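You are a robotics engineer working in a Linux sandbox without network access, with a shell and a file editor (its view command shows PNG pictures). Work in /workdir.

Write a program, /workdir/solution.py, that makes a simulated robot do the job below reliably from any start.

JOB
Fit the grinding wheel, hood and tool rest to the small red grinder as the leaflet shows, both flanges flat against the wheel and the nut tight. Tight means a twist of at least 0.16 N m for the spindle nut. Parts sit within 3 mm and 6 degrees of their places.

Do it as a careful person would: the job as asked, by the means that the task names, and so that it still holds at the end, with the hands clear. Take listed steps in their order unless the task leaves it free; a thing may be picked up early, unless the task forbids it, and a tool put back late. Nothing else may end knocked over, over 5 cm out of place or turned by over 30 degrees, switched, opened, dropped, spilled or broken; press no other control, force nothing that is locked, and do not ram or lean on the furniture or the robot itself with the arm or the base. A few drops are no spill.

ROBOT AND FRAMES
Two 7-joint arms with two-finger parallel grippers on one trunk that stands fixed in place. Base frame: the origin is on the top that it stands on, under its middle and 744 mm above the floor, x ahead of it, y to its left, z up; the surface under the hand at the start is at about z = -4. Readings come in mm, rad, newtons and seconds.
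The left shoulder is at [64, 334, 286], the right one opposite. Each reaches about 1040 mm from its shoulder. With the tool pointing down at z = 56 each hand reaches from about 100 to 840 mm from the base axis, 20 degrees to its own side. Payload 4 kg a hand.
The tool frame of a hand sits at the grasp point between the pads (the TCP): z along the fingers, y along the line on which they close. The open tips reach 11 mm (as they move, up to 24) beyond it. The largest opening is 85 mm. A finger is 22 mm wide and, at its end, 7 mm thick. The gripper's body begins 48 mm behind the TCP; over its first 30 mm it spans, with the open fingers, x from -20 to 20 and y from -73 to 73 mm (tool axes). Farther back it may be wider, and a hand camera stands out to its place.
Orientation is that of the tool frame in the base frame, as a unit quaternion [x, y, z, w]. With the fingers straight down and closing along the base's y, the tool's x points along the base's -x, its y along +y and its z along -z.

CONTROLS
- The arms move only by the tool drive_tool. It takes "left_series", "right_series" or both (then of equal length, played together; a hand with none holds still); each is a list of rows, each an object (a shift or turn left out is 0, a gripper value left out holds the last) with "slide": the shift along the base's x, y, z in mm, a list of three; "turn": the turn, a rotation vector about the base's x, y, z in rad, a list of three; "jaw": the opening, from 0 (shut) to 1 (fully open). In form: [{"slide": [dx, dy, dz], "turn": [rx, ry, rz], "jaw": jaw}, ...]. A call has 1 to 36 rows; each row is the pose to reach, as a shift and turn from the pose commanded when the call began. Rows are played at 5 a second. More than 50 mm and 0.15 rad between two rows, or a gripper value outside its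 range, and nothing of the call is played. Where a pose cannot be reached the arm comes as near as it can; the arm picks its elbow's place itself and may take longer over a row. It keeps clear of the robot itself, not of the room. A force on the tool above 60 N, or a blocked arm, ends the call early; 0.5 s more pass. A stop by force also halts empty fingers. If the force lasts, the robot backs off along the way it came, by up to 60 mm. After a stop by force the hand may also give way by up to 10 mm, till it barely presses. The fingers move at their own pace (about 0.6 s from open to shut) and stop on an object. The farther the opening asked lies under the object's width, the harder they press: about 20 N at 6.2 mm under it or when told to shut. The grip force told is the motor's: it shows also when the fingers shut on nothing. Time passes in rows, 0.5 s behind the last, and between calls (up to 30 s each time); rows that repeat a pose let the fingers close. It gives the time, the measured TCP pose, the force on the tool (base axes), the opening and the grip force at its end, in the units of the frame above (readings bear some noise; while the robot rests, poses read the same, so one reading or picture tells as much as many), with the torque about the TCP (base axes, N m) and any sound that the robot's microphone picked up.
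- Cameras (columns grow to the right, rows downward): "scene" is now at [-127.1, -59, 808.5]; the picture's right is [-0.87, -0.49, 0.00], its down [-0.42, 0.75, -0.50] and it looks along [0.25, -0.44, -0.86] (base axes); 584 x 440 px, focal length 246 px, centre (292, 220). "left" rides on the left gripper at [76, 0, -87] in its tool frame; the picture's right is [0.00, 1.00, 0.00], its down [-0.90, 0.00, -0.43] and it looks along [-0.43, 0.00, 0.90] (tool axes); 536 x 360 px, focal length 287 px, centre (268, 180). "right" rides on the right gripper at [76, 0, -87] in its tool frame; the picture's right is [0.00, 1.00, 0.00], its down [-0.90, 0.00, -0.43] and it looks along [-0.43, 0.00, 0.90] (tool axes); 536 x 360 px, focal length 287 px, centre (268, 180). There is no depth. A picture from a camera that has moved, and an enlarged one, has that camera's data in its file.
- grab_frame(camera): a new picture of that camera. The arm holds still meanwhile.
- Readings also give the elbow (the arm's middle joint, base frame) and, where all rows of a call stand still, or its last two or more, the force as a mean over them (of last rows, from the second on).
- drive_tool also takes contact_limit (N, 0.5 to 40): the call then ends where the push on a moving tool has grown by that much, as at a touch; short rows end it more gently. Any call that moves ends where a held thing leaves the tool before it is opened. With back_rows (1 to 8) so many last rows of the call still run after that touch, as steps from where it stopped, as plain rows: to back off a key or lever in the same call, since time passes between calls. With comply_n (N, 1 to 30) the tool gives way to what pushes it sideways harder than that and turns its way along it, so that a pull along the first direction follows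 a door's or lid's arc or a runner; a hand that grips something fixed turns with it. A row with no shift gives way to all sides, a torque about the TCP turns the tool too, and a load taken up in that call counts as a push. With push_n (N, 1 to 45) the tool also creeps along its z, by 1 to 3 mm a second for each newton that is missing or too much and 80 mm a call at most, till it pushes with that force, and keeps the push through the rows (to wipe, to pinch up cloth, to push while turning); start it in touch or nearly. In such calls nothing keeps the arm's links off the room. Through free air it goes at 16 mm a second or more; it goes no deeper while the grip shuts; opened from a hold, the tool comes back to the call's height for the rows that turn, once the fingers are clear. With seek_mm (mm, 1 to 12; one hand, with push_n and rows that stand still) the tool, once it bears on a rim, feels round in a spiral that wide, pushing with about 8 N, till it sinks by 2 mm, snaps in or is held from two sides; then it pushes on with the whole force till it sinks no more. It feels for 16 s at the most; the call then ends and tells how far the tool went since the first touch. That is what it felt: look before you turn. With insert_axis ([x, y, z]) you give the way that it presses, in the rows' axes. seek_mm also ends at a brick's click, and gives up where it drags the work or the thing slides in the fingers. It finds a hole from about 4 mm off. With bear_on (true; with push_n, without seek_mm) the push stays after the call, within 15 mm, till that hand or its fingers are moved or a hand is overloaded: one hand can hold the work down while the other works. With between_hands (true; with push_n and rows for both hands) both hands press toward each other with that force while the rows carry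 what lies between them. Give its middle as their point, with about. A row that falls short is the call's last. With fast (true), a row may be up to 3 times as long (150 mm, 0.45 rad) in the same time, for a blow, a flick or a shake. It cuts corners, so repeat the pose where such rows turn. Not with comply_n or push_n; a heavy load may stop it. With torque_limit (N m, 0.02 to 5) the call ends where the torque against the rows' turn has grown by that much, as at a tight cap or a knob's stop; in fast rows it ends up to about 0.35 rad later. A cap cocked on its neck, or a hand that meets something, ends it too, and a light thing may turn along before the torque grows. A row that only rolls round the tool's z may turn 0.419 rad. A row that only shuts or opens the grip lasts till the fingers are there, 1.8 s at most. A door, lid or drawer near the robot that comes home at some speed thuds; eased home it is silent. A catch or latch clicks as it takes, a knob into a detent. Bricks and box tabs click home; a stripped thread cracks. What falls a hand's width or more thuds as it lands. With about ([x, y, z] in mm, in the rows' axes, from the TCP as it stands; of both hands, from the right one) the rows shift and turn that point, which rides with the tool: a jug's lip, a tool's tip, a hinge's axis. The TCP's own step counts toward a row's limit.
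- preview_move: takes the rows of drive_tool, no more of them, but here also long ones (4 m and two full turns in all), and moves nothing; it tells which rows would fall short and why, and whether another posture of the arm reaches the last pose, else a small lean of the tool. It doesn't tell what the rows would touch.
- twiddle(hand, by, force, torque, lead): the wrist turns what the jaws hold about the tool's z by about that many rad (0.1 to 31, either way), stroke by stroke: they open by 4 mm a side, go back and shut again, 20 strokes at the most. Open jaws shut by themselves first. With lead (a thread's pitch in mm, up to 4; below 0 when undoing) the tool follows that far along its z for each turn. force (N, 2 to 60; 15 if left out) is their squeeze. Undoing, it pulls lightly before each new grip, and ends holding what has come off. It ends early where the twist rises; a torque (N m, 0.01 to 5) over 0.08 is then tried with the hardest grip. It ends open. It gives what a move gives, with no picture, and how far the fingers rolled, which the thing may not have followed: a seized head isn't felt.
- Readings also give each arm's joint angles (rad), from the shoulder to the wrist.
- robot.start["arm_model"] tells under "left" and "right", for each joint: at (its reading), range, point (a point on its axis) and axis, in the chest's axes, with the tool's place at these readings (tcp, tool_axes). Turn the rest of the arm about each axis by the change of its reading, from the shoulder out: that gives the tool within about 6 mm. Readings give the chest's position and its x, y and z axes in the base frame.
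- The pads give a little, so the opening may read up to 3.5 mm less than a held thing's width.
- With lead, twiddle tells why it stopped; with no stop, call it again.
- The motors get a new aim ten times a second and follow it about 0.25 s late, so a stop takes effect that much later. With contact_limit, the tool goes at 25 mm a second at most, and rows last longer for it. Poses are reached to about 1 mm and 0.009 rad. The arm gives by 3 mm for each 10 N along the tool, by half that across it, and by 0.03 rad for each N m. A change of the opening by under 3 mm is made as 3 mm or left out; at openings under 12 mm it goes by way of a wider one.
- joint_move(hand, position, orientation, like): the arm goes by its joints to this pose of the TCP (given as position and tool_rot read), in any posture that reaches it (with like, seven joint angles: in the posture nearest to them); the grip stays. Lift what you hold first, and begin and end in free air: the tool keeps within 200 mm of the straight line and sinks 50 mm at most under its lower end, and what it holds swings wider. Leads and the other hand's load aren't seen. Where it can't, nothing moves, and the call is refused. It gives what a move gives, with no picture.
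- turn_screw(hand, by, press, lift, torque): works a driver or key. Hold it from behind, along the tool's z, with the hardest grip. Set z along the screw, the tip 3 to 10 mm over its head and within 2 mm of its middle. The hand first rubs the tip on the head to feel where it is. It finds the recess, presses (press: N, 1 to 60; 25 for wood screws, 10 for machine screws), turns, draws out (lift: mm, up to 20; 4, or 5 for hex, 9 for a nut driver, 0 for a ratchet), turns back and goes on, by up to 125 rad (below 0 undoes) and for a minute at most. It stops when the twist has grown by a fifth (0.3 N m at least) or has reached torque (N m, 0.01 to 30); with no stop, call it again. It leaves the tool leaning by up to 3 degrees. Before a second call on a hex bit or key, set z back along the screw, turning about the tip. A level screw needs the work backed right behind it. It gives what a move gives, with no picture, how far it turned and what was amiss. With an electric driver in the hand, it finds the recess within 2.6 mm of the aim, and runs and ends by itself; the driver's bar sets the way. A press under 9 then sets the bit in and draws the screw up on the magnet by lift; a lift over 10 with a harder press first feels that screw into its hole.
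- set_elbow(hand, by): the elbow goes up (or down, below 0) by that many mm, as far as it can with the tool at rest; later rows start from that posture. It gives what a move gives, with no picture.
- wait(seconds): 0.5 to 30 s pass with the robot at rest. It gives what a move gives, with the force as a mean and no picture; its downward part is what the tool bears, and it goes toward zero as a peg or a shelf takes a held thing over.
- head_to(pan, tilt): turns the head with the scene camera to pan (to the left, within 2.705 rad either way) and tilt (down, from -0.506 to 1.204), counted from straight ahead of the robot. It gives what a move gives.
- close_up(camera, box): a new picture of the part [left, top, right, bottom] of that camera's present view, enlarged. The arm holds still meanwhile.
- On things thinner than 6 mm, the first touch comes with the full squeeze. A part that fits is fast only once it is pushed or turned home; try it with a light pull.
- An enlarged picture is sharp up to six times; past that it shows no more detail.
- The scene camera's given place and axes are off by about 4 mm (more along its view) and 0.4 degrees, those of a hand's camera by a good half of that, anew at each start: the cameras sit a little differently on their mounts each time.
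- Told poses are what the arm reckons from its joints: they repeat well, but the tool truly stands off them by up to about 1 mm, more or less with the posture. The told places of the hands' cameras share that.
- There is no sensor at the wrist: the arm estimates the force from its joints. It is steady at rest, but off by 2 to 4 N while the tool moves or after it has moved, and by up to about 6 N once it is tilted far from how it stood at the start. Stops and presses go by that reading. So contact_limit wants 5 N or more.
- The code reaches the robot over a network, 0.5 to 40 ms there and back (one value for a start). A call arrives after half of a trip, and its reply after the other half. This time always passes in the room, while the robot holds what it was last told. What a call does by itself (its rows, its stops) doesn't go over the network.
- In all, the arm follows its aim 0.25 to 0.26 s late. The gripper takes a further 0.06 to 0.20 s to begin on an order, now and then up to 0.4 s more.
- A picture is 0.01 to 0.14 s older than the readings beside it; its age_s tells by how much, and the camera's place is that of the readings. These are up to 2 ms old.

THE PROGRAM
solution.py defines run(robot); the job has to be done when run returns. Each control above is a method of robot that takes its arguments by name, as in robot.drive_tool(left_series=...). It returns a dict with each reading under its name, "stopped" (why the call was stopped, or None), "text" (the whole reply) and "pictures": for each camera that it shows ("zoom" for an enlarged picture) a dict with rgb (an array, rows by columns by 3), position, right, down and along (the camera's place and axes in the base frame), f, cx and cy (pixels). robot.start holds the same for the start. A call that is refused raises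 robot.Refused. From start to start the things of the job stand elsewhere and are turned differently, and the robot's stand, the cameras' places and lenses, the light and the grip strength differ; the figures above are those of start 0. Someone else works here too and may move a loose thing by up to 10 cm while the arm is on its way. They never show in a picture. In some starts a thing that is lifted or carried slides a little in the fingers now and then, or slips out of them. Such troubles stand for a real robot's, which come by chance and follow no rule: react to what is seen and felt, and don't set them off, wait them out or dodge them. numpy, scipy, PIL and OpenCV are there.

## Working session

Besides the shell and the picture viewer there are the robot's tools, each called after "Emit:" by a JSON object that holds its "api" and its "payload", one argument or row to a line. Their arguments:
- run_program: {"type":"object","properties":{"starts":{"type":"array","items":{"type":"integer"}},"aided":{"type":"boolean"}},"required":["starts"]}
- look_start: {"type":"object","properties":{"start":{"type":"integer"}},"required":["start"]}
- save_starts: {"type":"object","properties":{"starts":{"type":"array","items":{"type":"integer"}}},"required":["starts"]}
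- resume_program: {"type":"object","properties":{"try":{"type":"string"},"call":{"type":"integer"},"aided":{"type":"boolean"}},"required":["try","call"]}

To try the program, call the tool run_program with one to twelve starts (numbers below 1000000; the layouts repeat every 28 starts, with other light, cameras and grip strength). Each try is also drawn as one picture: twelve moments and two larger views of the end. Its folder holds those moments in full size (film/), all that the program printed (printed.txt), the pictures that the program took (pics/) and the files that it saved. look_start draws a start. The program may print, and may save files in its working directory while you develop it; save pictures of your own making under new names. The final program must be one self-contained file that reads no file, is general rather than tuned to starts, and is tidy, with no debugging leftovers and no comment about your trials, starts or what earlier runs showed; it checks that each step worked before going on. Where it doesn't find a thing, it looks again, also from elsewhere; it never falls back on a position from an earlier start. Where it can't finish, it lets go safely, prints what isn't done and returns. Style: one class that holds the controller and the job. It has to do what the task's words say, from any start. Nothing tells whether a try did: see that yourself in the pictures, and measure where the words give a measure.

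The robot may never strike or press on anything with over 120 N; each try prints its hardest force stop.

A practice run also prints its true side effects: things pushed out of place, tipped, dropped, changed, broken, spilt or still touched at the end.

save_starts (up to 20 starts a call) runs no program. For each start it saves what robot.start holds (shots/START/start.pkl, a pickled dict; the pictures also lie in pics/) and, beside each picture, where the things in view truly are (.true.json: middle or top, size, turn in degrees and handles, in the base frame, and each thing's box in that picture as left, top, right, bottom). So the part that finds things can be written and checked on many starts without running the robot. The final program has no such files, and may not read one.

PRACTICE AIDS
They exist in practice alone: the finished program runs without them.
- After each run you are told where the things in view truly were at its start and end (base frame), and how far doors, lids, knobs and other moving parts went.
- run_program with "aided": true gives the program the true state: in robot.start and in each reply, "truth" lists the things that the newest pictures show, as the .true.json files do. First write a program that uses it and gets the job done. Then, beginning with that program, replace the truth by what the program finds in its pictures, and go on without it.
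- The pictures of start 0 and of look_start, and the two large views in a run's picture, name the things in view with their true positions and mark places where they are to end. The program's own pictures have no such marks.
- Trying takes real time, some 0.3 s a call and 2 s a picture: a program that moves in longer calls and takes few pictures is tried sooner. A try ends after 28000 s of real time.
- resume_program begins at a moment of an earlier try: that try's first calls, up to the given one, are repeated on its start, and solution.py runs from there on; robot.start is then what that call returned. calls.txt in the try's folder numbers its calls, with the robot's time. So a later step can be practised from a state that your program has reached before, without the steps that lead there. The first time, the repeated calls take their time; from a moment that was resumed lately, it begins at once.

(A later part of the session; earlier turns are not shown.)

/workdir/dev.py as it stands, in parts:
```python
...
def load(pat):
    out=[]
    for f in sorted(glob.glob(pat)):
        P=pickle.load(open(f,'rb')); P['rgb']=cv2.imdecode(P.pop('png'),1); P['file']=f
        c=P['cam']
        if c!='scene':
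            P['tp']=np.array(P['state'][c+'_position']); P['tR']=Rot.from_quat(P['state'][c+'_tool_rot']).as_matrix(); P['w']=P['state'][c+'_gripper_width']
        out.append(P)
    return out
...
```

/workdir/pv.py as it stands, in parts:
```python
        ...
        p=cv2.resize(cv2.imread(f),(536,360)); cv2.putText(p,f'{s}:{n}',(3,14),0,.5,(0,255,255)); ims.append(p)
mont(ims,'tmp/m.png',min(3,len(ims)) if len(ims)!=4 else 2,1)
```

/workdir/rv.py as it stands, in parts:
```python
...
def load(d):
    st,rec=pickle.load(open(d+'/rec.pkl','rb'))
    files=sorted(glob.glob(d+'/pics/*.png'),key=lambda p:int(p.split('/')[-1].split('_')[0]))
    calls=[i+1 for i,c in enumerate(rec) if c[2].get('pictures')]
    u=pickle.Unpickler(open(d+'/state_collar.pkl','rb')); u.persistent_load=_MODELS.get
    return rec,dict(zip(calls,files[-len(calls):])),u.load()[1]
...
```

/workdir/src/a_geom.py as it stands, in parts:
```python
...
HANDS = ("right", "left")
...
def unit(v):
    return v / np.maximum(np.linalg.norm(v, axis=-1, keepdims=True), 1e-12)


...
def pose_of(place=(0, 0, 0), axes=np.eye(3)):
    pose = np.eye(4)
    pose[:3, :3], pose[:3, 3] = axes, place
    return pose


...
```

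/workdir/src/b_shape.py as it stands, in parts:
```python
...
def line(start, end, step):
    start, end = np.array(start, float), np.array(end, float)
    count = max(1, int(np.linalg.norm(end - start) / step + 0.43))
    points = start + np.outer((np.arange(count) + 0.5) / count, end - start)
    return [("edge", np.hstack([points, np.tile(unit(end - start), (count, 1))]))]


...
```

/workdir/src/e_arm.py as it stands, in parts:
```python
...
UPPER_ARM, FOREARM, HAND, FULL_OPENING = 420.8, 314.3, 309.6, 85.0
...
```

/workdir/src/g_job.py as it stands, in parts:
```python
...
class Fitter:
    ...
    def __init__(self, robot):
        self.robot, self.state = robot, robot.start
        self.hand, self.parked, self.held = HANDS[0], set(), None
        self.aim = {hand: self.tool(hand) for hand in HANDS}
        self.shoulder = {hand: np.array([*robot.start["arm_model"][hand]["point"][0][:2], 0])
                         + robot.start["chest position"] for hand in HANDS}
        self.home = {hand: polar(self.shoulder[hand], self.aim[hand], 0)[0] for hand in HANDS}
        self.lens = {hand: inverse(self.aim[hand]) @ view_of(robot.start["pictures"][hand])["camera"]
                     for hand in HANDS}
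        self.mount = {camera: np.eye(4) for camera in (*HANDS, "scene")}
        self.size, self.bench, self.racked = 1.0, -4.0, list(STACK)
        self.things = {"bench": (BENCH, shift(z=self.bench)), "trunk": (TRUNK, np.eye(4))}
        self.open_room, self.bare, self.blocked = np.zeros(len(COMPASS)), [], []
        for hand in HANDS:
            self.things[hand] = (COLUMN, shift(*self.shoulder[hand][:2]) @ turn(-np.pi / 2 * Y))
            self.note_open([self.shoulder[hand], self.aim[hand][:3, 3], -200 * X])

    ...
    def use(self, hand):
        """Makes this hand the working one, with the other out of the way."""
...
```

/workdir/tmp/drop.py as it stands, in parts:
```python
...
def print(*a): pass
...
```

Emit:
{"api": "run_program", "payload": {
  "starts": [78,115,85,86,87,88,89,90,91,92,93,94],
  "aided": true
}}

```text
start 78: the program ran to its end; ended at 749 s after 484 calls; force stops 0; side effects: none; picture: runs/043_start78/film.png
truly, at the start (base frame, mm): wheel flange middle [215.0, -732.0, 26.0], turned 147.0 degrees; grinding wheel middle [114.0, -885.0, 62.0], turned -33.0 degrees; wheel flange middle [163.0, -810.0, 26.0], turned -33.0 degrees; tool rest middle [200.0, -303.0, 22.0], turned 101.0 degrees; wheel hood middle [336.0, -220.0, 62.0], turned -70.0 degrees; spindle nut middle [142.0, -843.0, 20.0], turned -33.0 degrees; leaflet middle [437.0, -608.0, 126.0], turned -95.0 degrees; burnt clutch shoe middle [379.0, -70.0, 5.0], turned -87.0 degrees; burnt clutch shoe middle [385.0, 5.0, 5.0], turned -94.0 degrees; relined clutch shoe middle [235.0, -61.0, 4.0], turned -98.0 degrees; relined clutch shoe middle [391.0, 78.0, 4.0], turned -107.0 degrees; relined clutch shoe middle [240.0, 14.0, 4.0], turned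 -89.0 degrees; peg holder middle [407.0, -249.0, 11.0], turned -70.0 degrees
truly, at the end (base frame, mm): spacer collar middle [238.0, -572.0, 88.0], turned -4.0 degrees; grinding wheel middle [237.0, -595.0, 87.0], turned -4.0 degrees; tool rest middle [161.0, -590.0, 64.0], turned -94.0 degrees; wheel hood middle [256.0, -597.0, 94.0], turned -94.0 degrees; spindle nut middle [235.0, -618.0, 88.0], turned -4.0 degrees; leaflet middle [437.0, -608.0, 126.0], turned -95.0 degrees; wheel rack middle [172.0, -796.0, 10.0], turned -123.0 degrees

start 115: the program ran to its end; ended at 825 s after 526 calls; force stops 0; side effects: none; picture: runs/043_start115/film.png
truly, at the start (base frame, mm): wheel flange middle [95.0, -701.0, 28.0], turned -174.0 degrees; grinding wheel middle [116.0, -892.0, 66.0], turned 6.0 degrees; wheel flange middle [105.0, -797.0, 28.0], turned 6.0 degrees; tool rest middle [308.0, -410.0, 32.0], turned -10.0 degrees; wheel hood middle [263.0, -185.0, 65.0], turned -124.0 degrees; spindle nut middle [110.0, -839.0, 21.0], turned 6.0 degrees; leaflet middle [491.0, -712.0, 135.0], turned -76.0 degrees; burnt clutch shoe middle [362.0, -24.0, 6.0], turned -91.0 degrees; burnt clutch shoe middle [360.0, -99.0, 6.0], turned -84.0 degrees; relined clutch shoe middle [365.0, 50.0, 5.0], turned -104.0 degrees; leaflet middle [567.0, 207.0, 135.0], turned -91.0 degrees; knurled nut middle [376.0, 121.0, 2.0], turned -91.0 degrees; relined clutch shoe middle [217.0, -22.0, 5.0], turned -86.0 degrees; relined clutch shoe middle [216.0, -97.0, 5.0], turned -95.0 degrees
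truly, at the end (base frame, mm): spacer collar middle [242.0, -610.0, 93.0], turned -2.0 degrees; wheel flange middle [242.0, -622.0, 93.0], turned 178.0 degrees; grinding wheel middle [242.0, -635.0, 92.0], turned -2.0 degrees; tool rest middle [162.0, -633.0, 68.0], turned -92.0 degrees; wheel hood middle [262.0, -635.0, 100.0], turned -91.0 degrees; spindle nut middle [241.0, -659.0, 93.0], turned -1.0 degrees; leaflet middle [491.0, -712.0, 135.0], turned -76.0 degrees; wheel rack middle [103.0, -780.0, 11.0], turned -84.0 degrees; peg holder middle [283.0, -262.0, 12.0], turned -124.0 degrees
the tool rest is the wrong way round in the fingers

start 85: the program ran to its end; ended at 784 s after 517 calls; force stops 0; side effects: none; picture: runs/043_start85/film.png
truly, at the start (base frame, mm): spacer collar middle [314.0, -565.0, 18.0], turned 21.0 degrees; wheel flange middle [328.0, -602.0, 30.0], turned -159.0 degrees; reducing bush middle [344.0, -644.0, 16.0], turned 21.0 degrees; grinding wheel middle [395.0, -776.0, 66.0], turned 21.0 degrees; wheel flange middle [362.0, -690.0, 30.0], turned 21.0 degrees; tool rest middle [365.0, -175.0, 26.0], turned 89.0 degrees; wheel hood middle [181.0, -70.0, 66.0], turned -107.0 degrees; spindle nut middle [376.0, -728.0, 23.0], turned 21.0 degrees; burnt clutch shoe middle [359.0, 77.0, 9.0], turned -76.0 degrees; burnt clutch shoe middle [351.0, 152.0, 9.0], turned -83.0 degrees; wheel rack middle [356.0, -675.0, 13.0], turned -69.0 degrees
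truly, at the end (base frame, mm): spacer collar middle [316.0, -444.0, 92.0], turned 7.0 degrees; wheel flange middle [318.0, -455.0, 92.0], turned -173.0 degrees; grinding wheel middle [319.0, -467.0, 91.0], turned 7.0 degrees; tool rest middle [243.0, -477.0, 68.0], turned -83.0 degrees; wheel hood middle [339.0, -464.0, 99.0], turned -83.0 degrees; spindle nut middle [322.0, -490.0, 92.0], turned -173.0 degrees; leaflet middle [603.0, -391.0, 138.0], turned -92.0 degrees; wheel rack middle [356.0, -675.0, 13.0], turned -69.0 degrees; peg holder middle [221.0, -137.0, 14.0], turned -107.0 degrees
the outer flange has slipped
the outer flange has slipped
the nut is not where it should be

start 86: the program ran to its end; ended at 840 s after 573 calls; force stops 0; side effects: none; picture: runs/043_start86/film.png
truly, at the start (base frame, mm): spacer collar middle [265.0, -326.0, 18.0], turned 51.0 degrees; wheel flange middle [298.0, -352.0, 31.0], turned -129.0 degrees; reducing bush middle [334.0, -381.0, 17.0], turned 51.0 degrees; grinding wheel middle [449.0, -472.0, 68.0], turned 51.0 degrees; wheel flange middle [374.0, -413.0, 31.0], turned 51.0 degrees; tool rest middle [255.0, 76.0, 27.0], turned 19.0 degrees; wheel hood middle [8.0, 138.0, 68.0], turned -46.0 degrees; spindle nut middle [407.0, -439.0, 24.0], turned 51.0 degrees; leaflet middle [512.0, -132.0, 126.0], turned -55.0 degrees; wheel rack middle [361.0, -402.0, 13.0], turned -39.0 degrees
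truly, at the end (base frame, mm): spacer collar middle [245.0, -189.0, 95.0], turned 45.0 degrees; wheel flange middle [253.0, -197.0, 95.0], turned 45.0 degrees; grinding wheel middle [262.0, -206.0, 94.0], turned 45.0 degrees; tool rest middle [206.0, -263.0, 71.0], turned -45.0 degrees; wheel hood middle [277.0, -192.0, 102.0], turned -45.0 degrees; spindle nut middle [279.0, -224.0, 96.0], turned -135.0 degrees; leaflet middle [512.0, -132.0, 126.0], turned -55.0 degrees; wheel rack middle [361.0, -402.0, 13.0], turned -39.0 degrees
the inner flange has slipped
the inner flange has slipped
the inner flange has slipped

start 87: the program ran to its end; ended at 781 s after 488 calls; force stops 0; side effects: none; picture: runs/043_start87/film.png
truly, at the start (base frame, mm): wheel flange middle [95.0, -701.0, 28.0], turned -174.0 degrees; grinding wheel middle [116.0, -892.0, 66.0], turned 6.0 degrees; wheel flange middle [105.0, -797.0, 28.0], turned 6.0 degrees; tool rest middle [308.0, -410.0, 32.0], turned -10.0 degrees; wheel hood middle [263.0, -185.0, 65.0], turned -124.0 degrees; spindle nut middle [110.0, -839.0, 21.0], turned 6.0 degrees; leaflet middle [491.0, -712.0, 135.0], turned -76.0 degrees; burnt clutch shoe middle [360.0, -99.0, 6.0], turned -84.0 degrees; burnt clutch shoe middle [362.0, -24.0, 6.0], turned -91.0 degrees; relined clutch shoe middle [365.0, 50.0, 5.0], turned -104.0 degrees; leaflet middle [567.0, 207.0, 135.0], turned -91.0 degrees; knurled nut middle [376.0, 121.0, 2.0], turned -91.0 degrees; relined clutch shoe middle [216.0, -97.0, 5.0], turned -95.0 degrees; relined clutch shoe middle [217.0, -22.0, 5.0], turned -86.0 degrees; peg holder middle [283.0, -262.0, 12.0], turned -124.0 degrees
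truly, at the end (base frame, mm): spacer collar middle [242.0, -610.0, 92.0], turned -1.0 degrees; wheel flange middle [242.0, -622.0, 92.0], turned 179.0 degrees; grinding wheel middle [242.0, -635.0, 92.0], turned -1.0 degrees; tool rest middle [162.0, -633.0, 68.0], turned -92.0 degrees; wheel hood middle [262.0, -635.0, 100.0], turned -91.0 degrees; spindle nut middle [241.0, -659.0, 93.0], turned -1.0 degrees; leaflet middle [491.0, -712.0, 135.0], turned -76.0 degrees; wheel rack middle [103.0, -780.0, 11.0], turned -84.0 degrees; peg holder middle [283.0, -262.0, 12.0], turned -124.0 degrees
the tool rest is the wrong way round in the fingers

start 88: the program ran to its end; ended at 706 s after 467 calls; force stops 0; side effects: none; picture: runs/043_start88/film.png
truly, at the start (base frame, mm): spacer collar middle [168.0, 2.0, 22.0], turned 28.0 degrees; wheel flange middle [189.0, -37.0, 34.0], turned -152.0 degrees; reducing bush middle [212.0, -80.0, 20.0], turned 28.0 degrees; grinding wheel middle [284.0, -215.0, 74.0], turned 28.0 degrees; wheel flange middle [237.0, -127.0, 34.0], turned 28.0 degrees; tool rest middle [310.0, 497.0, 30.0], turned -51.0 degrees; wheel hood middle [359.0, 450.0, 74.0], turned -89.0 degrees; spindle nut middle [258.0, -165.0, 27.0], turned 28.0 degrees; leaflet middle [527.0, 67.0, 142.0], turned -81.0 degrees; peg holder middle [423.0, 394.0, 17.0], turned -89.0 degrees; burnt clutch shoe middle [385.0, 661.0, 10.0], turned -82.0 degrees; wheel rack middle [229.0, -111.0, 16.0], turned -62.0 degrees
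truly, at the end (base frame, mm): spacer collar middle [288.0, 141.0, 102.0], turned 1.0 degrees; grinding wheel middle [288.0, 116.0, 101.0], turned 1.0 degrees; wheel flange middle [288.0, 102.0, 102.0], turned 1.0 degrees; tool rest middle [205.0, 115.0, 76.0], turned -89.0 degrees; wheel hood middle [309.0, 116.0, 110.0], turned -89.0 degrees; spindle nut middle [289.0, 90.0, 103.0], turned -179.0 degrees; leaflet middle [527.0, 67.0, 142.0], turned -81.0 degrees; wheel rack middle [229.0, -111.0, 16.0], turned -62.0 degrees; peg holder middle [423.0, 394.0, 17.0], turned -89.0 degrees

start 89: the program ran to its end; ended at 999 s after 646 calls; force stops 0; side effects: none; picture: runs/043_start89/film.png
truly, at the start (base frame, mm): spacer collar middle [111.0, -740.0, 17.0], turned 13.0 degrees; wheel flange middle [121.0, -780.0, 29.0], turned -167.0 degrees; grinding wheel middle [164.0, -966.0, 66.0], turned 13.0 degrees; wheel flange middle [143.0, -874.0, 29.0], turned 13.0 degrees; tool rest middle [227.0, -299.0, 25.0], turned -89.0 degrees; wheel hood middle [358.0, -194.0, 66.0], turned -81.0 degrees; spindle nut middle [152.0, -914.0, 22.0], turned 13.0 degrees; burnt clutch shoe middle [375.0, -69.0, 6.0], turned -80.0 degrees; burnt clutch shoe middle [371.0, 6.0, 6.0], turned -87.0 degrees; leaflet middle [498.0, -657.0, 122.0], turned -108.0 degrees; relined clutch shoe middle [231.0, -79.0, 6.0], turned -91.0 degrees; relined clutch shoe middle [368.0, 79.0, 6.0], turned -100.0 degrees; relined clutch shoe middle [226.0, -4.0, 6.0], turned -82.0 degrees; peg holder middle [424.0, -238.0, 13.0], turned -81.0 degrees; knurled nut middle [373.0, 151.0, 3.0], turned -87.0 degrees
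truly, at the end (base frame, mm): spacer collar middle [298.0, -588.0, 93.0], turned 3.0 degrees; wheel flange middle [299.0, -600.0, 93.0], turned -177.0 degrees; grinding wheel middle [300.0, -612.0, 92.0], turned 3.0 degrees; tool rest middle [221.0, -616.0, 69.0], turned -87.0 degrees; wheel hood middle [320.0, -613.0, 100.0], turned -87.0 degrees; spindle nut middle [301.0, -636.0, 93.0], turned -177.0 degrees; leaflet middle [498.0, -657.0, 122.0], turned -108.0 degrees; wheel rack middle [139.0, -858.0, 12.0], turned -77.0 degrees
joint_move was refused: it found no way there; nothing moved
joint_move was refused: it found no way there; nothing moved
stopped in row 29 (right hand): the arm was blocked (hand on something outside); the commanded pose is now the measured one
joint_move was refused: it found no way there; nothing moved
the tool rest cannot be put down
joint_move was refused: it found no way there; nothing moved
joint_move was refused: it found no way there; nothing moved
joint_move was refused: it found no way there; nothing moved
the tool rest cannot be put down
joint_move was refused: it found no way there; nothing moved
joint_move was refused: it found no way there; nothing moved
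joint_move was refused: it found no way there; nothing moved
the tool rest cannot be put down
joint_move was refused: it found no way there; nothing moved

start 90: the program ran to its end; ended at 763 s after 508 calls; force stops 0; side effects: none; picture: runs/043_start90/film.png
truly, at the start (base frame, mm): spacer collar middle [83.0, -710.0, 11.0], turned 19.0 degrees; wheel flange middle [96.0, -747.0, 23.0], turned -161.0 degrees; grinding wheel middle [156.0, -920.0, 58.0], turned 19.0 degrees; wheel flange middle [126.0, -835.0, 23.0], turned 19.0 degrees; tool rest middle [334.0, -313.0, 19.0], turned -164.0 degrees; wheel hood middle [182.0, -250.0, 58.0], turned -73.0 degrees; spindle nut middle [139.0, -872.0, 16.0], turned 19.0 degrees; burnt clutch shoe middle [365.0, -79.0, 1.0], turned 99.0 degrees; burnt clutch shoe middle [362.0, -2.0, 1.0], turned -88.0 degrees; relined clutch shoe middle [360.0, 72.0, 1.0], turned -101.0 degrees; relined clutch shoe middle [220.0, -84.0, 1.0], turned -92.0 degrees; relined clutch shoe middle [217.0, -9.0, 1.0], turned -83.0 degrees; knurled nut middle [366.0, 144.0, -2.0], turned -88.0 degrees; leaflet middle [510.0, -690.0, 122.0], turned -85.0 degrees; peg holder middle [251.0, -282.0, 7.0], turned -73.0 degrees; leaflet middle [551.0, 242.0, 122.0], turned -88.0 degrees
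truly, at the end (base frame, mm): spacer collar middle [281.0, -591.0, 84.0], turned -178.0 degrees; grinding wheel middle [282.0, -614.0, 83.0], turned 2.0 degrees; tool rest middle [207.0, -617.0, 60.0], turned -88.0 degrees; wheel hood middle [301.0, -613.0, 90.0], turned -88.0 degrees; spindle nut middle [283.0, -637.0, 84.0], turned -178.0 degrees; leaflet middle [510.0, -690.0, 122.0], turned -85.0 degrees; wheel rack middle [121.0, -819.0, 6.0], turned -71.0 degrees; peg holder middle [251.0, -282.0, 7.0], turned -73.0 degrees
the collar has slipped
the fingers missed the collar

start 91: the program ran to its end; ended at 673 s after 446 calls; force stops 0; side effects: none; picture: runs/043_start91/film.png
truly, at the start (base frame, mm): spacer collar middle [186.0, 3.0, 20.0], turned 18.0 degrees; wheel flange middle [198.0, -36.0, 32.0], turned -162.0 degrees; reducing bush middle [212.0, -79.0, 18.0], turned 18.0 degrees; grinding wheel middle [256.0, -216.0, 69.0], turned 18.0 degrees; wheel flange middle [227.0, -127.0, 32.0], turned 18.0 degrees; tool rest middle [242.0, 381.0, 28.0], turned -167.0 degrees; wheel hood middle [305.0, 496.0, 68.0], turned -71.0 degrees; spindle nut middle [240.0, -166.0, 25.0], turned 18.0 degrees; leaflet middle [518.0, 66.0, 134.0], turned -87.0 degrees; wheel rack middle [222.0, -111.0, 15.0], turned -72.0 degrees
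truly, at the end (base frame, mm): spacer collar middle [241.0, 119.0, 95.0], turned 1.0 degrees; grinding wheel middle [241.0, 96.0, 94.0], turned 1.0 degrees; wheel flange middle [241.0, 83.0, 95.0], turned 0.0 degrees; tool rest middle [163.0, 95.0, 71.0], turned -90.0 degrees; wheel hood middle [261.0, 96.0, 102.0], turned -90.0 degrees; spindle nut middle [241.0, 72.0, 95.0], turned 0.0 degrees; leaflet middle [518.0, 66.0, 134.0], turned -87.0 degrees; wheel rack middle [222.0, -111.0, 15.0], turned -72.0 degrees

start 92: the program ran to its end; ended at 718 s after 457 calls; force stops 0; side effects: none; picture: runs/043_start92/film.png
truly, at the start (base frame, mm): spacer collar middle [278.0, -172.0, 12.0], turned -20.0 degrees; wheel flange middle [264.0, -210.0, 24.0], turned 160.0 degrees; reducing bush middle [248.0, -253.0, 10.0], turned -20.0 degrees; grinding wheel middle [199.0, -390.0, 61.0], turned -20.0 degrees; wheel flange middle [231.0, -301.0, 24.0], turned -20.0 degrees; tool rest middle [282.0, 304.0, 30.0], turned 147.0 degrees; wheel hood middle [256.0, 396.0, 61.0], turned -131.0 degrees; spindle nut middle [217.0, -340.0, 17.0], turned -20.0 degrees; leaflet middle [520.0, 21.0, 121.0], turned -87.0 degrees; peg holder middle [267.0, 317.0, 8.0], turned -131.0 degrees; wheel rack middle [237.0, -285.0, 7.0], turned -110.0 degrees
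truly, at the end (base frame, mm): spacer collar middle [219.0, 28.0, 88.0], turned -5.0 degrees; grinding wheel middle [216.0, 4.0, 87.0], turned -5.0 degrees; tool rest middle [138.0, 11.0, 64.0], turned -95.0 degrees; wheel hood middle [236.0, 3.0, 95.0], turned -95.0 degrees; spindle nut middle [214.0, -20.0, 88.0], turned 175.0 degrees; leaflet middle [520.0, 21.0, 121.0], turned -87.0 degrees; wheel rack middle [236.0, -283.0, 7.0], turned -110.0 degrees; peg holder middle [267.0, 317.0, 8.0], turned -131.0 degrees

start 93: the program ran to its end; ended at 995 s after 643 calls; force stops 0; side effects: none; picture: runs/043_start93/film.png
truly, at the start (base frame, mm): spacer collar middle [208.0, 0.0, 15.0], turned -28.0 degrees; wheel flange middle [189.0, -35.0, 27.0], turned 152.0 degrees; reducing bush middle [168.0, -75.0, 14.0], turned -28.0 degrees; grinding wheel middle [103.0, -200.0, 63.0], turned -28.0 degrees; wheel flange middle [145.0, -119.0, 27.0], turned -28.0 degrees; tool rest middle [566.0, 298.0, 23.0], turned 112.0 degrees; wheel hood middle [499.0, 482.0, 63.0], turned -159.0 degrees; spindle nut middle [127.0, -154.0, 20.0], turned -28.0 degrees; leaflet middle [547.0, 23.0, 118.0], turned -122.0 degrees; wheel rack middle [153.0, -104.0, 10.0], turned -118.0 degrees
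truly, at the end (base frame, mm): spacer collar middle [292.0, 135.0, 89.0], turned -41.0 degrees; grinding wheel middle [277.0, 117.0, 88.0], turned -41.0 degrees; tool rest middle [218.0, 167.0, 65.0], turned -130.0 degrees; wheel hood middle [292.0, 104.0, 96.0], turned -131.0 degrees; spindle nut middle [261.0, 99.0, 90.0], turned -41.0 degrees; wheel rack middle [153.0, -104.0, 10.0], turned -118.0 degrees; leaflet middle [547.0, 23.0, 118.0], turned -122.0 degrees; peg holder middle [471.0, 409.0, 11.0], turned -159.0 degrees
the tool rest is not where it should be

start 94: the program ran to its end; ended at 948 s after 585 calls; force stops 0; side effects: none; picture: runs/043_start94/film.png
truly, at the start (base frame, mm): spacer collar middle [311.0, -619.0, 19.0], turned -31.0 degrees; wheel flange middle [290.0, -654.0, 31.0], turned 149.0 degrees; reducing bush middle [267.0, -693.0, 17.0], turned -31.0 degrees; grinding wheel middle [195.0, -816.0, 67.0], turned -31.0 degrees; wheel flange middle [242.0, -736.0, 31.0], turned -31.0 degrees; tool rest middle [188.0, -97.0, 36.0], turned -151.0 degrees; wheel hood middle [180.0, -33.0, 67.0], turned -109.0 degrees; spindle nut middle [221.0, -771.0, 24.0], turned -31.0 degrees; burnt clutch shoe middle [363.0, 90.0, 8.0], turned -87.0 degrees; wheel rack middle [250.0, -722.0, 14.0], turned -121.0 degrees; burnt clutch shoe middle [369.0, 165.0, 8.0], turned -94.0 degrees
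truly, at the end (base frame, mm): spacer collar middle [226.0, -415.0, 94.0], turned -4.0 degrees; wheel flange middle [225.0, -426.0, 94.0], turned 176.0 degrees; grinding wheel middle [224.0, -438.0, 93.0], turned -4.0 degrees; tool rest middle [147.0, -433.0, 70.0], turned -94.0 degrees; wheel hood middle [244.0, -439.0, 100.0], turned -94.0 degrees; spindle nut middle [223.0, -462.0, 94.0], turned 176.0 degrees; leaflet middle [496.0, -389.0, 121.0], turned -95.0 degrees; peg holder middle [217.0, -102.0, 15.0], turned -109.0 degrees; wheel rack middle [250.0, -722.0, 14.0], turned -120.0 degrees
the wheel has slipped
stopped in row 1 (right hand): the held thing left the tool; the commanded pose is now the measured one
the outer flange has slipped
the outer flange has slipped
the nut has slipped
```

```bash
cd /workdir && grep -n "!!\|note leaflet\|REGRASP" runs/043_start89/log.txt | cut -c1-170 | head -30; cat src/e_arm.py; cat rc.py
```

```text
17:  20    26 note leaflet 0 [563.4 254.1  -4.9] y-86.6 t0.0 k0.959 ERR [ 65.4 911.1   0.2] true [498.0, -657.0, 122.0] yaw -108.0 tilt 0
18:  20    26 note leaflet 0 [ 506.8 -664.8   -4.1] y-106.9 t0.0 k0.965 ERR [ 8.8 -7.8  1.8] true [498.0, -657.0, 122.0] yaw -108.0 tilt 0
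244: 554   834 !! call joint_move was refused: it found no way there; nothing moved 
245: 558   844 !! call joint_move was refused: it found no way there; nothing moved 
247: 561   853 !! travel stopped in row 29 (right hand): the arm was blocked (hand on something outside); the commanded pose is now the measured one 
251: 564   864 !! call joint_move was refused: it found no way there; nothing moved 
252: 564   864 !! recover the tool rest cannot be put down 
255: 566   866 !! call joint_move was refused: it found no way there; nothing moved 
258: 568   870 !! call joint_move was refused: it found no way there; nothing moved 
261: 570   871 !! call joint_move was refused: it found no way there; nothing moved 
262: 570   871 !! recover the tool rest cannot be put down 
266: 573   874 !! call joint_move was refused: it found no way there; nothing moved 
271: 577   884 !! call joint_move was refused: it found no way there; nothing moved 
275: 580   888 !! call joint_move was refused: it found no way there; nothing moved 
276: 580   888 !! recover the tool rest cannot be put down 
279: 582   891 !! call joint_move was refused: it found no way there; nothing moved 
# ---------------------------------------------------------------- the robot

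UPPER_ARM, FOREARM, HAND, FULL_OPENING = 420.8, 314.3, 309.6, 85.0
JOINT_SIGNS = {"right": np.array([1, 1, -1, 1, -1, 1, -1]), "left": np.array([-1, 1, 1, 1, 1, 1, 1])}
SWIVELS = np.linspace(-1.0, 1.0, 11)
TRUNK = model_of(block((-80, -48, 0), (50, 48, 170)) + block((-200, -25, 170), (25, 25, 700))
                 + block((-260, -110, 700), (-40, 110, 900)))
COLUMN = model_of(drum(0, 50, 700, 50) + drum(0, 75, 8, 75))
BENCH = model_of(block((-3000, -3000, -100), (3000, 3000, 0)))


def tip_reach(width):
    """How far the finger tips stand beyond the TCP at this opening."""
    return np.sqrt(57.5 ** 2 - (width / 2 - 5.7) ** 2) - 33.4


@functools.lru_cache(None)
def fingers(width):
    """The gripper as its own camera sees it, in the tool's frame."""
    tip, half, pieces = tip_reach(width), width / 2, []
    for side in (-1, 1):
        inner, seam, outer, root = side * half, side * (half + 1.6), side * (half + 6.65), tip - 37.5
        for y in (inner, seam, outer):
            pieces += line((11, y, root + 1), (11, y, tip - 3), 2)
        pieces += line((-11, inner, root + 12), (-11, inner, tip - 3), 2)
        pieces += line((-8, inner, tip), (8, inner, tip), 2) + line((-10, inner, root), (10, inner, root), 2)
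        for z in (root, tip - 3.45):
            pieces += line((11, seam, z), (11, outer, z), 1)
        for x, near, far, low, high in ((11, 0, 6.65, root, tip), (9, 6.65, 14, root, tip - 17),
                                        (19.5, 3, 45, -80, root - 1)):
            y = sorted((side * (half + near), side * (half + far)))
            pieces += block((-x, y[0], low), (x, y[1], high))
    return model_of(pieces)


def hand_balls(width):
    """Balls that wrap the hand, in the tool's frame: place, radius and the room wanted round each."""
    tip, half = tip_reach(width), width / 2
    rows = [(0, 0, z, 46, 35) for z in range(-120, -280, -48)] + [(0, 0, -HAND, 56, 35)]
    for side in (-1, 1):
        rows += [(x * wide, side * (half + y), tip - z, 1, 2)
                 for x in (-1, 0, 1) for y in (1, 6) for wide, z in ((10, 1), (10, 8), (10, 20), (10, 36))]
        rows += [(x, side * (half + 9), tip - 50, 5, 3) for x in (-14.5, 14.5)]
        rows += [(0, side * (half + 9), tip - 28, 7, 5), (0, side * (half + 15), tip - 50, 14, 6)]
        rows += [(x, side * y, -50, 2, 6) for x in (-18, 18) for y in (8, 35, 62)]
        rows += [(0, side * y, -75, 22, 12) for y in (16, 51)]
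        rows += [(side * 20, 0, -98, 22, 14), (70, side * 25, -105, 28, 25)]
    return np.array(rows, float)


def roll_bend_roll(axes):
    return np.stack([np.arctan2(axes[..., 1, 2], axes[..., 0, 2]), np.arccos(axes[..., 2, 2].clip(-1, 1)),
                     np.arctan2(axes[..., 2, 1], -axes[..., 2, 0])], -1)


def solve_arm(shoulder, tools):
    """Joint angles by tool pose and swivel of the elbow, and the wrist's distance by tool pose."""
    wrists = tools[:, :3, 3] - HAND * tools[:, :3, 2] - shoulder
    distance = np.linalg.norm(wrists, axis=1)
    span = distance.clip(110, UPPER_ARM + FOREARM - 0.01)[:, None, None]
    out = unit(wrists)[:, None]
    side = unit(np.cross(Z, out))
    along = (UPPER_ARM ** 2 - FOREARM ** 2 + span ** 2) / (2 * span)
    bow = np.cos(SWIVELS)[:, None] * np.cross(out, side) + np.sin(SWIVELS)[:, None] * side
    elbows = along * out + np.sqrt(UPPER_ARM ** 2 - along ** 2) * bow
    upper, fore = unit(elbows), unit(wrists[:, None] - elbows)
    hinge = unit(np.cross(upper, fore))
    wrist_axes = np.stack([np.cross(hinge, fore), hinge, fore], -2) @ (tools[:, None, :3, :3] * [-1, -1, 1])
    return np.concatenate([roll_bend_roll(np.stack([np.cross(hinge, upper), hinge, upper], -1)),
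                           np.arccos((upper * fore).sum(-1, keepdims=True).clip(-1, 1)),
                           roll_bend_roll(wrist_axes)], -1), distance


def squeeze(room, wanted):
    """A cost that is 0 with the room wanted, 1 with none, and soars beyond."""
    lack = 1 - room / wanted
    return lack.clip(0, 1) ** 2 + (lack > 1) * (8 + 2 * lack)


def strain(shoulder, courses):
    """How hard each course, a series of tool poses, is on the joints; and the posture to begin it in."""
    joints, distance = solve_arm(shoulder, courses.reshape(-1, 4, 4))
    joints = joints.reshape(*courses.shape[:2], len(SWIVELS), 7)
    distance = distance.reshape(*courses.shape[:2], 1)
    rolls = np.abs(np.unwrap(joints[..., 4::2], axis=1))
    cost = (squeeze(distance - 249, 35) + squeeze(726 - distance, 50) + squeeze(2.0 - joints[..., 5], 0.2)
            + squeeze(joints[..., 5] - 0.15, 0.3) + squeeze(2.98 - rolls, 0.3).sum(-1)).max(1) + SWIVELS ** 2
    return cost.min(1), joints[np.arange(len(cost)), 0, cost.argmin(1)]


def polar(shoulder, tool, last_joint):
    """A tool pose as the wrist's bearing, distance and height, and the tool's tilt and spin seen from
    there. The spin is counted the way the last joint is wound."""
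    wrist = tool[:3, 3] - HAND * tool[:3, 2] - shoulder
    bearing = np.arctan2(wrist[1], wrist[0])
    facing = turn(-bearing * Z) @ tool @ DOWN
    tilt = unit(np.cross(Z, facing[:3, 2])) * np.arccos(facing[2, 2].clip(-1, 1))
    spin = wrap(heading(turn(-tilt) @ facing) + last_joint) - last_joint
    return np.array([bearing, np.hypot(*wrist[:2]), wrist[2], *tilt[:2], spin])


def from_polar(shoulder, values):
    bearing, distance, height, tilt_x, tilt_y, spin = values
    return (shift(*shoulder) @ turn(bearing * Z) @ shift(distance, 0, height) @ turn((tilt_x, tilt_y, 0))
            @ turn(spin * Z) @ DOWN @ shift(z=HAND))


import sys,pickle,numpy as np
np.set_printoptions(suppress=True,precision=1)
r,s,a,b=map(int,sys.argv[1:5]); st,rec=pickle.load(open(f'runs/{r:03d}_start{s}/rec.pkl','rb')); h='right'
for i,(c,k,R) in enumerate(rec,1):
    for hh in('left','right'):
        if hh+'_series' in k or k.get('hand')==hh: h=hh
    if a<=i<=b and h+'_position' in R and c not in('close_up','grab_frame'):
        rows=k.get(h+'_series',[]); ex=[l for l in R['text'].split('\n') if not l.startswith(('left','right','chest','head','time'))]
        print(i,c[:5],len(rows),rows[-1].get('jaw','') if rows else '','t%.1f'%R['time_s'],np.array(R[h+'_position']),'F',np.array(R[h+'_contact_force']),'w',R[h+'_gripper_width'],'g',R[h+'_finger_force'],ex or '')
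```

```bash
cd /workdir && sed -n 232,290p runs/043_start89/log.txt | cut -c1-150; python - <<'E'
import pickle,numpy as np
np.set_printoptions(suppress=True,precision=2,linewidth=200)
st,rec=pickle.load(open('runs/043_start89/rec.pkl','rb'))
for i,(c,k,R) in enumerate(rec,1):
    if 543<=i<=582 and 'right_position' in R and c not in('close_up','grab_frame'):
        print(i,c[:5],len(k.get('right_series',[])),'t%.0f'%R['time_s'],np.round(R['right_position']),'F',np.round(R['right_contact_force']),np.array(R['right_joint angles']),R['stopped'] and 'STOP')
E
```

```text
 531   776 held hood [-85.4   0.7  20.9] ERR [ 1.3 -0.   0.4] true [321.0, -611.0, 149.0] yaw -87.0 tilt 0 G [ 297.9 -581.7   93.2] y-87.0 t0.0 k0.967
 534   782 push True [0.1 0.5 0.5] F [ 0.8 -2.  10. ] ERR [ 0.6 -0.6  0.8] true [322.0, -611.0, 102.0] yaw -87.0 tilt 0
 539   787   fit 78 sight_hood share 0.88 115 [ 298.2 -612.4   91.8] y-86.8 t1.2 k0.967 f460 score 0.88
 539   787 sight hood [ 298.2 -612.4   91.8] y-86.8 t1.2 k0.967 ERR [ 0.5 -0.1  1.6] true [320.0, -611.0, 100.0] yaw -87.0 tilt 2
 539   787 OFF hood 1.8 0.021 [-0.3 -1.3 -1.4]
 539   787 note hood [ 299.5 -612.6   93.2] y-87.0 t0.0 k0.967 ERR [ 2.  -0.4  2.5] true [320.0, -611.0, 100.0] yaw -87.0 tilt 2
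 539   787 PLAN tool rest right final w46 c0.2 tips [ -0.   -2.8 -14.5] z [-0.  -0.3 -1. ] x [-0.  -1.   0.3] tilts 15 15
 542   795   travel right [ 263.4 -299.   180.5] tilt 0.26 [-0.9  0.8  1.6  2.2 -0.6  1.3 -2.1] plan [-0.6  0.2  0.9  2.2 -0.1  1.1 -2.8]
 543   795   fit 79 sight_tool rest share 0.87 144 [ 227.1 -299.3   48.4] y-89.5 t1.0 k0.967 f1423 score 0.87
 543   795 sight tool rest [ 227.1 -299.3   48.4] y-89.5 t1.0 k0.967 ERR [-0.3 -0.3  0.1] true [227.0, -299.0, 25.0] yaw -89.0 tilt 0
 545   797   fit 80 sight_tool rest share 0.88 142 [ 227.3 -299.2   48.3] y-89.4 t1.2 k0.967 f1011 score 0.88
 545   797 sight tool rest [ 227.3 -299.2   48.3] y-89.4 t1.2 k0.967 ERR [-0.2 -0.2  0. ] true [227.0, -299.0, 25.0] yaw -89.0 tilt 0
 554   834 !! call joint_move was refused: it found no way there; nothing moved 
 558   844 !! call joint_move was refused: it found no way there; nothing moved 
 561   853   text drive_tool ['stops so far: 1', 'stopped in row 29 (right hand): the arm was blocked (hand on something outside); the commanded pose 
 561   853 !! travel stopped in row 29 (right hand): the arm was blocked (hand on something outside); the commanded pose is now the measured one 
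 562   854   text drive_tool ['stops so far: 1']
 563   862   text drive_tool ['stops so far: 1']
 564   864   text drive_tool ['stops so far: 1']
 564   864 !! call joint_move was refused: it found no way there; nothing moved 
 564   864 !! recover the tool rest cannot be put down 
 565   866   text drive_tool ['stops so far: 1']
 566   866   text drive_tool ['stops so far: 1']
 566   866 !! call joint_move was refused: it found no way there; nothing moved 
 567   868   text drive_tool ['stops so far: 1']
 568   870   text drive_tool ['stops so far: 1']
 568   870 !! call joint_move was refused: it found no way there; nothing moved 
 569   871   text drive_tool ['stops so far: 1']
 570   871   text drive_tool ['stops so far: 1']
 570   871 !! call joint_move was refused: it found no way there; nothing moved 
 570   871 !! recover the tool rest cannot be put down 
 571   872   text drive_tool ['stops so far: 1']
 572   873   text drive_tool ['stops so far: 1']
 573   874   text drive_tool ['stops so far: 1']
 573   874 !! call joint_move was refused: it found no way there; nothing moved 
 574   875   text drive_tool ['stops so far: 1']
 575   880   text drive_tool ['stops so far: 1']
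 576   881   text drive_tool ['stops so far: 1']
 577   884   text drive_tool ['stops so far: 1']
 577   884 !! call joint_move was refused: it found no way there; nothing moved 
 578   885   text drive_tool ['stops so far: 1']
 579   886   text drive_tool ['stops so far: 1']
 580   888   text drive_tool ['stops so far: 1']
 580   888 !! call joint_move was refused: it found no way there; nothing moved 
 580   888 !! recover the tool rest cannot be put down 
 581   889   text drive_tool ['stops so far: 1']
 582   891   text drive_tool ['stops so far: 1']
 582   891 !! call joint_move was refused: it found no way there; nothing moved 
 583   893   text drive_tool ['stops so far: 1']
 584   900   text drive_tool ['stops so far: 1']
 585   907   text joint_move ['stops so far: 1']
 585   907   jm right arrive [ 163.5 -652.9  149.5] [-1.5  0.3  0.6  2.2 -0.7  0.8  1.9] [-1.4  0.3  0.5  2.2 -0.6  0.7  1.9]
 586   909   text drive_tool ['stops so far: 1']
 586   909   travel right [ 163.5 -652.9   83.5] tilt 0.27 [-1.3  0.5  0.4  2.3 -0.9  0.6  2.1] plan [-1.4  0.5  0.4  2.3 -0.9  0.6  2.2]
 587   913   text drive_tool ['stops so far: 1']
 588   914   text drive_tool ['stops so far: 1']
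 589   915   text drive_tool ['stops so far: 1']
 590   916   text drive_tool ['stops so far: 1']
 591   917   text drive_tool ['stops so far: 1']
544 drive 3 t797 [ 242. -299.   98.] F [ 1. -0.  0.] [-0.77  0.85 -1.39  2.35  0.8   1.06  1.95] None
546 drive 1 t798 [ 242. -299.   98.] F [1. 0. 1.] [-0.78  0.86 -1.39  2.35  0.79  1.06  1.96] None
547 drive 2 t800 [ 230. -299.   54.] F [-0.  0.  1.] [-0.68  0.93 -1.23  2.43  0.96  0.94  1.83] None
548 drive 1 t801 [ 230. -299.   54.] F [-0. -1.  1.] [-0.68  0.93 -1.23  2.43  0.96  0.94  1.83] None
549 drive 4 t803 [ 231. -299.   86.] F [-1. -2. -2.] [-0.75  0.86 -1.35  2.4   0.83  1.01  1.92] None
550 drive 9 t805 [ 230. -299.  209.] F [-1. -1. -3.] [-1.02  0.71 -1.76  2.2   0.49  1.36  2.12] None
551 drive 36 t813 [ 210. -361.  206.] F [ 0.  0. -0.] [-1.62  0.22 -1.64  2.27  0.23  1.15  1.32] None
552 drive 36 t821 [ 209. -426.  206.] F [ 1.  1. -2.] [-2.21 -0.17 -1.59  2.24 -0.03  1.09  0.45] None
553 drive 36 t828 [ 224. -523.  207.] F [ 1. -1. -2.] [-2.77 -0.68 -1.45  2.08 -0.46  1.24 -0.34] None
554 drive 26 t834 [ 225. -602.  209.] F [ 2.  1. -2.] [-3.06 -0.81 -1.5   1.92 -0.57  1.31 -1.16] None
555 drive 1 t835 [ 225. -602.  209.] F [ 1. -0. -2.] [-3.06 -0.81 -1.5   1.92 -0.57  1.31 -1.16] None
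556 drive 36 t836 [ 226. -603.  209.] F [ 0. -0. -2.] [-3.06 -0.81 -1.5   1.92 -0.57  1.31 -1.16] None
557 drive 36 t841 [ 259. -638.  175.] F [-2. -0. -1.] [-3.06 -0.68 -1.55  2.14 -0.9   0.95  0.02] None
558 drive 15 t844 [ 309. -635.  164.] F [ 0.  0. -3.] [-3.06 -0.78 -1.5   2.22 -1.24  1.06  0.74] None
559 drive 1 t845 [ 309. -635.  171.] F [ 0.  1. -4.] [-3.05 -0.76 -1.48  2.21 -1.22  1.07  0.73] None
560 drive 36 t846 [ 313. -645.  171.] F [ 0.  1. -3.] [-3.06 -0.84 -1.46  2.15 -1.21  1.14  0.6 ] None
561 drive 33 t853 [ 283. -598.  179.] F [-0. -1. -0.] [-2.8  -1.4  -1.09  2.06 -0.99  1.41 -0.88] STOP
562 drive 5 t854 [ 283. -598.  245.] F [-1. -1. -2.] [-2.81 -1.29 -0.99  1.95 -0.86  1.48 -0.87] None
563 drive 36 t862 [ 199. -570.  222.] F [ 0. -1. -2.] [-2.94 -0.53 -1.43  2.08 -0.49  1.18  0.54] None
564 drive 28 t864 [ 208. -587.  224.] F [-1. -0. -2.] [-3.06 -0.44 -1.56  2.04 -0.48  1.16  0.8 ] None
565 drive 1 t866 [ 208. -587.  224.] F [-1. -0. -2.] [-3.06 -0.44 -1.56  2.04 -0.48  1.16  0.8 ] None
566 drive 17 t866 [ 204. -584.  214.] F [0. 1. 0.] [-3.06 -0.46 -1.56  2.07 -0.5   1.12  0.88] None
567 drive 4 t868 [ 204. -584.  258.] F [-1. -2. -2.] [-2.95 -0.41 -1.44  1.98 -0.42  1.25  0.81] None
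568 drive 12 t870 [ 234. -607.  258.] F [-1.  0. -3.] [-3.06 -0.52 -1.5   1.9  -0.54  1.31  0.87] None
569 drive 1 t871 [ 234. -607.  258.] F [ 0.  0. -3.] [-3.06 -0.52 -1.5   1.9  -0.54  1.31  0.87] None
570 drive 36 t871 [ 234. -609.  258.] F [-0.  2. -3.] [-3.06 -0.52 -1.5   1.89 -0.53  1.31  0.86] None
571 drive 1 t872 [ 234. -608.  266.] F [ 1.  1. -3.] [-3.05 -0.52 -1.49  1.88 -0.52  1.32  0.85] None
572 drive 36 t873 [ 236. -612.  266.] F [ 0.  1. -2.] [-3.06 -0.51 -1.5   1.87 -0.53  1.32  0.86] None
573 drive 2 t874 [ 236. -595.  267.] F [-1. -1. -3.] [-2.98 -0.48 -1.47  1.9  -0.5   1.31  0.9 ] None
574 drive 1 t875 [ 236. -595.  266.] F [-0. -2. -3.] [-2.99 -0.48 -1.47  1.9  -0.5   1.31  0.9 ] None
575 drive 36 t880 [ 237. -594.  263.] F [ 1. -2. -2.] [-3.06 -0.7  -1.54  1.75 -0.43  1.49 -0.08] None
576 drive 36 t881 [ 239. -595.  264.] F [-3. -1. -1.] [-3.06 -0.72 -1.53  1.74 -0.43  1.49 -0.11] None
577 drive 31 t884 [ 240. -592.  264.] F [-1. -2. -1.] [-3.06 -0.76 -1.52  1.72 -0.43  1.53 -0.51] None
578 drive 1 t885 [ 240. -592.  271.] F [-1. -0. -1.] [-3.06 -0.75 -1.52  1.71 -0.42  1.54 -0.51] None
579 drive 36 t886 [ 227. -592.  271.] F [ 2.  0. -2.] [-3.06 -0.77 -1.47  1.74 -0.43  1.54 -0.49] None
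580 drive 9 t888 [ 242. -534.  272.] F [-1. -5. -2.] [-2.85 -0.77 -1.38  1.81 -0.42  1.57 -0.56] None
581 drive 1 t889 [ 242. -534.  272.] F [-1. -5. -2.] [-2.85 -0.77 -1.38  1.81 -0.42  1.57 -0.56] None
582 drive 35 t891 [ 224. -578.  272.] F [-0. -1. -2.] [-3.06 -0.66 -1.58  1.75 -0.35  1.52 -0.73] None
```

```bash
cd /workdir && python - <<'E'
import pickle,numpy as np,glob
np.set_printoptions(suppress=True,precision=2,linewidth=200)
n=0
for d in sorted(glob.glob('runs/03[1-9]*/rec.pkl')+glob.glob('runs/04[03]*/rec.pkl')):
    st,rec=pickle.load(open(d,'rb')); n+=1
    out=[]; low=[]; jm=0
    for i,(c,k,R) in enumerate(rec,1):
        jm+=c=='joint_move'
        for h in('left','right'):
            if h+'_series' in k and h+'_position' in R:
                j=np.array(R[h+'_joint angles'])
                if abs(j[0])>2.9 or abs(j[2])>2.9: out.append(i)
                low.append(R[h+'_elbow'][2])
    txt=open(d[:-7]+'log.txt').read()
    if out or 'refused' in txt or 'blocked' in txt: print(d[5:-8],len(out),out[:3],'refused',txt.count('!! call'),'blocked',txt.count('arm was blocked'),'minelbow',min(low),'arrive',txt.count(' arrive '))
print(n, st['arm_model']['right']['range'])
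E
```

```text
032_start35 103 [593, 594, 597] refused 0 blocked 0 minelbow 235.1 arrive 1
032_start36 0 [] refused 1 blocked 0 minelbow 375.0 arrive 2
032_start38 8 [303, 304, 306] refused 0 blocked 0 minelbow 456.8 arrive 1
033_start35 0 [] refused 1 blocked 0 minelbow 534.9 arrive 2
033_start36 1 [575] refused 0 blocked 4 minelbow 143.8 arrive 0
033_start37 0 [] refused 8 blocked 0 minelbow 497.7 arrive 7
033_start39 4 [440, 441, 442] refused 0 blocked 0 minelbow 477.8 arrive 1
034_start43 3 [114, 115, 119] refused 0 blocked 0 minelbow 330.0 arrive 0
035_start57 2 [54, 55] refused 0 blocked 0 minelbow 515.1 arrive 1
038_start117 4 [419, 420, 421] refused 1 blocked 0 minelbow 511.0 arrive 1
038_start121 1 [634] refused 0 blocked 0 minelbow 346.1 arrive 1
039_start69 0 [] refused 2 blocked 0 minelbow 468.0 arrive 1
039_start70 0 [] refused 1 blocked 0 minelbow 697.1 arrive 0
039_start71 1 [55] refused 0 blocked 0 minelbow 430.0 arrive 2
040_start70 0 [] refused 1 blocked 0 minelbow 414.9 arrive 0
040_start77 6 [71, 72, 75] refused 0 blocked 0 minelbow 464.0 arrive 1
040_start79 0 [] refused 1 blocked 0 minelbow 485.9 arrive 0
040_start80 5 [426, 428, 429] refused 0 blocked 0 minelbow 453.0 arrive 1
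040_start83 3 [33, 34, 37] refused 0 blocked 0 minelbow 196.0 arrive 1
043_start89 26 [554, 555, 556] refused 10 blocked 2 minelbow 352.3 arrive 1
86 [[-3.05433, 3.05433], [-2.19911, 2.19911], [-3.05433, 3.05433], [0.03491, 2.53073], [-3.05433, 3.05433], [-2.04204, 2.04204], [-3.05433, 3.05433]]
```

```bash
cd /workdir && cat > tmp/sw.py <<'E'
from dev import *
import sys
import matplotlib; matplotlib.use('Agg'); import matplotlib.pyplot as plt
def swiv(sh,R,h):
    T=pose_of(R[h+'_position'],Rot.from_quat(R[h+'_tool_rot']).as_matrix()); w=T[:3,3]-HAND*T[:3,2]-sh; o=unit(w); s=unit(np.cross(Z,o)); e=np.array(R[h+'_elbow'])-sh
    return np.arctan2(e@s,e@np.cross(o,s)),np.linalg.norm(w)
D=['043_start89','040_start83','040_start80','038_start117','040_start77','038_start121','043_start91','043_start90']
fig,ax=plt.subplots(len(D),1,figsize=(14,14))
for a,d in zip(ax,D):
    st,rec=pickle.load(open(f'runs/{d}/rec.pkl','rb')); rows=[]
    for i,(c,k,R) in enumerate(rec,1):
        for h in HANDS:
            if (h+'_series' in k or k.get('hand')==h) and h+'_position' in R:
                sh=np.array([*st['arm_model'][h]['point'][0][:2],0])+st['chest position']
                rows.append((i,*swiv(sh,R,h),*R[h+'_joint angles'],h=='left'))
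    rows=np.array(rows); a.plot(rows[:,0],rows[:,1],'k',lw=2); a.plot(rows[:,0],rows[:,3],'r'); a.plot(rows[:,0],rows[:,4],'g'); a.plot(rows[:,0],rows[:,5],'b');a.plot(rows[:,0],rows[:,9],'c',lw=.6); a.plot(rows[:,0],rows[:,-1]*.3-3,'m'); a.set_ylabel(d); a.grid(); a.set_ylim(-3.2,3.2)
plt.tight_layout(); plt.savefig('tmp/m.png',dpi=80)
E
python - < tmp/sw.py
```

```text
Traceback (most recent call last):
  File "<stdin>", line 3, in <module>
ModuleNotFoundError: No module named 'matplotlib'
```

View /workdir/tmp/m.png

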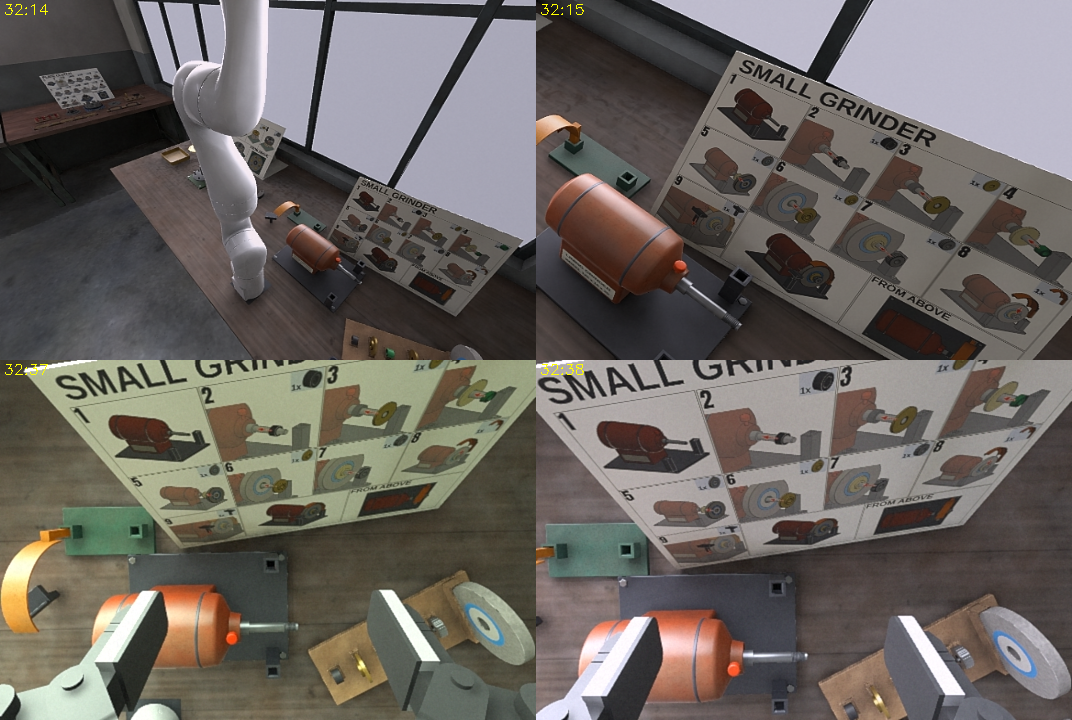

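```bash
cd /workdir && cat > tmp/sw.py <<'E'
from dev import *
import sys
def swiv(sh,R,h):
    T=pose_of(R[h+'_position'],Rot.from_quat(R[h+'_tool_rot']).as_matrix()); w=T[:3,3]-HAND*T[:3,2]-sh; o=unit(w); s=unit(np.cross(Z,o)); e=np.array(R[h+'_elbow'])-sh
    return np.arctan2(e@s,e@np.cross(o,s)),np.linalg.norm(w)
D=os.environ['D'].split(); ims=[]
for d in D:
    st,rec=pickle.load(open(f'runs/{d}/rec.pkl','rb')); rows=[]
    for i,(c,k,R) in enumerate(rec,1):
        for h in HANDS:
            if (h+'_series' in k or k.get('hand')==h) and h+'_position' in R:
                sh=np.array([*st['arm_model'][h]['point'][0][:2],0])+st['chest position']
                rows.append((i,*swiv(sh,R,h),*R[h+'_joint angles'],(h=='left')*.3-3.1))
    rows=np.array(rows); im=np.full((130,1100,3),255,np.uint8)
    for v in range(-3,4): cv2.line(im,(0,65-20*v),(1100,65-20*v),(210,210,210) if v else (150,150,150))
    for col,c,t in((1,(0,0,0),2),(3,(0,0,255),1),(4,(0,160,0),1),(5,(255,0,0),1),(10,(255,0,255),1)):
        cv2.polylines(im,[np.column_stack([rows[:,0]*1.6,65-20*rows[:,col]]).astype(np.int32)],False,c,t,cv2.LINE_AA)
    cv2.putText(im,d,(2,12),0,.45,(0,0,0)); im[-1]=0; ims.append(im)
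cv2.imwrite('tmp/m.png',np.vstack(ims))
E
D="043_start89 040_start83 040_start80 038_start117 040_start77 038_start121 043_start91" python - < tmp/sw.py
```

```text
(no output)
```

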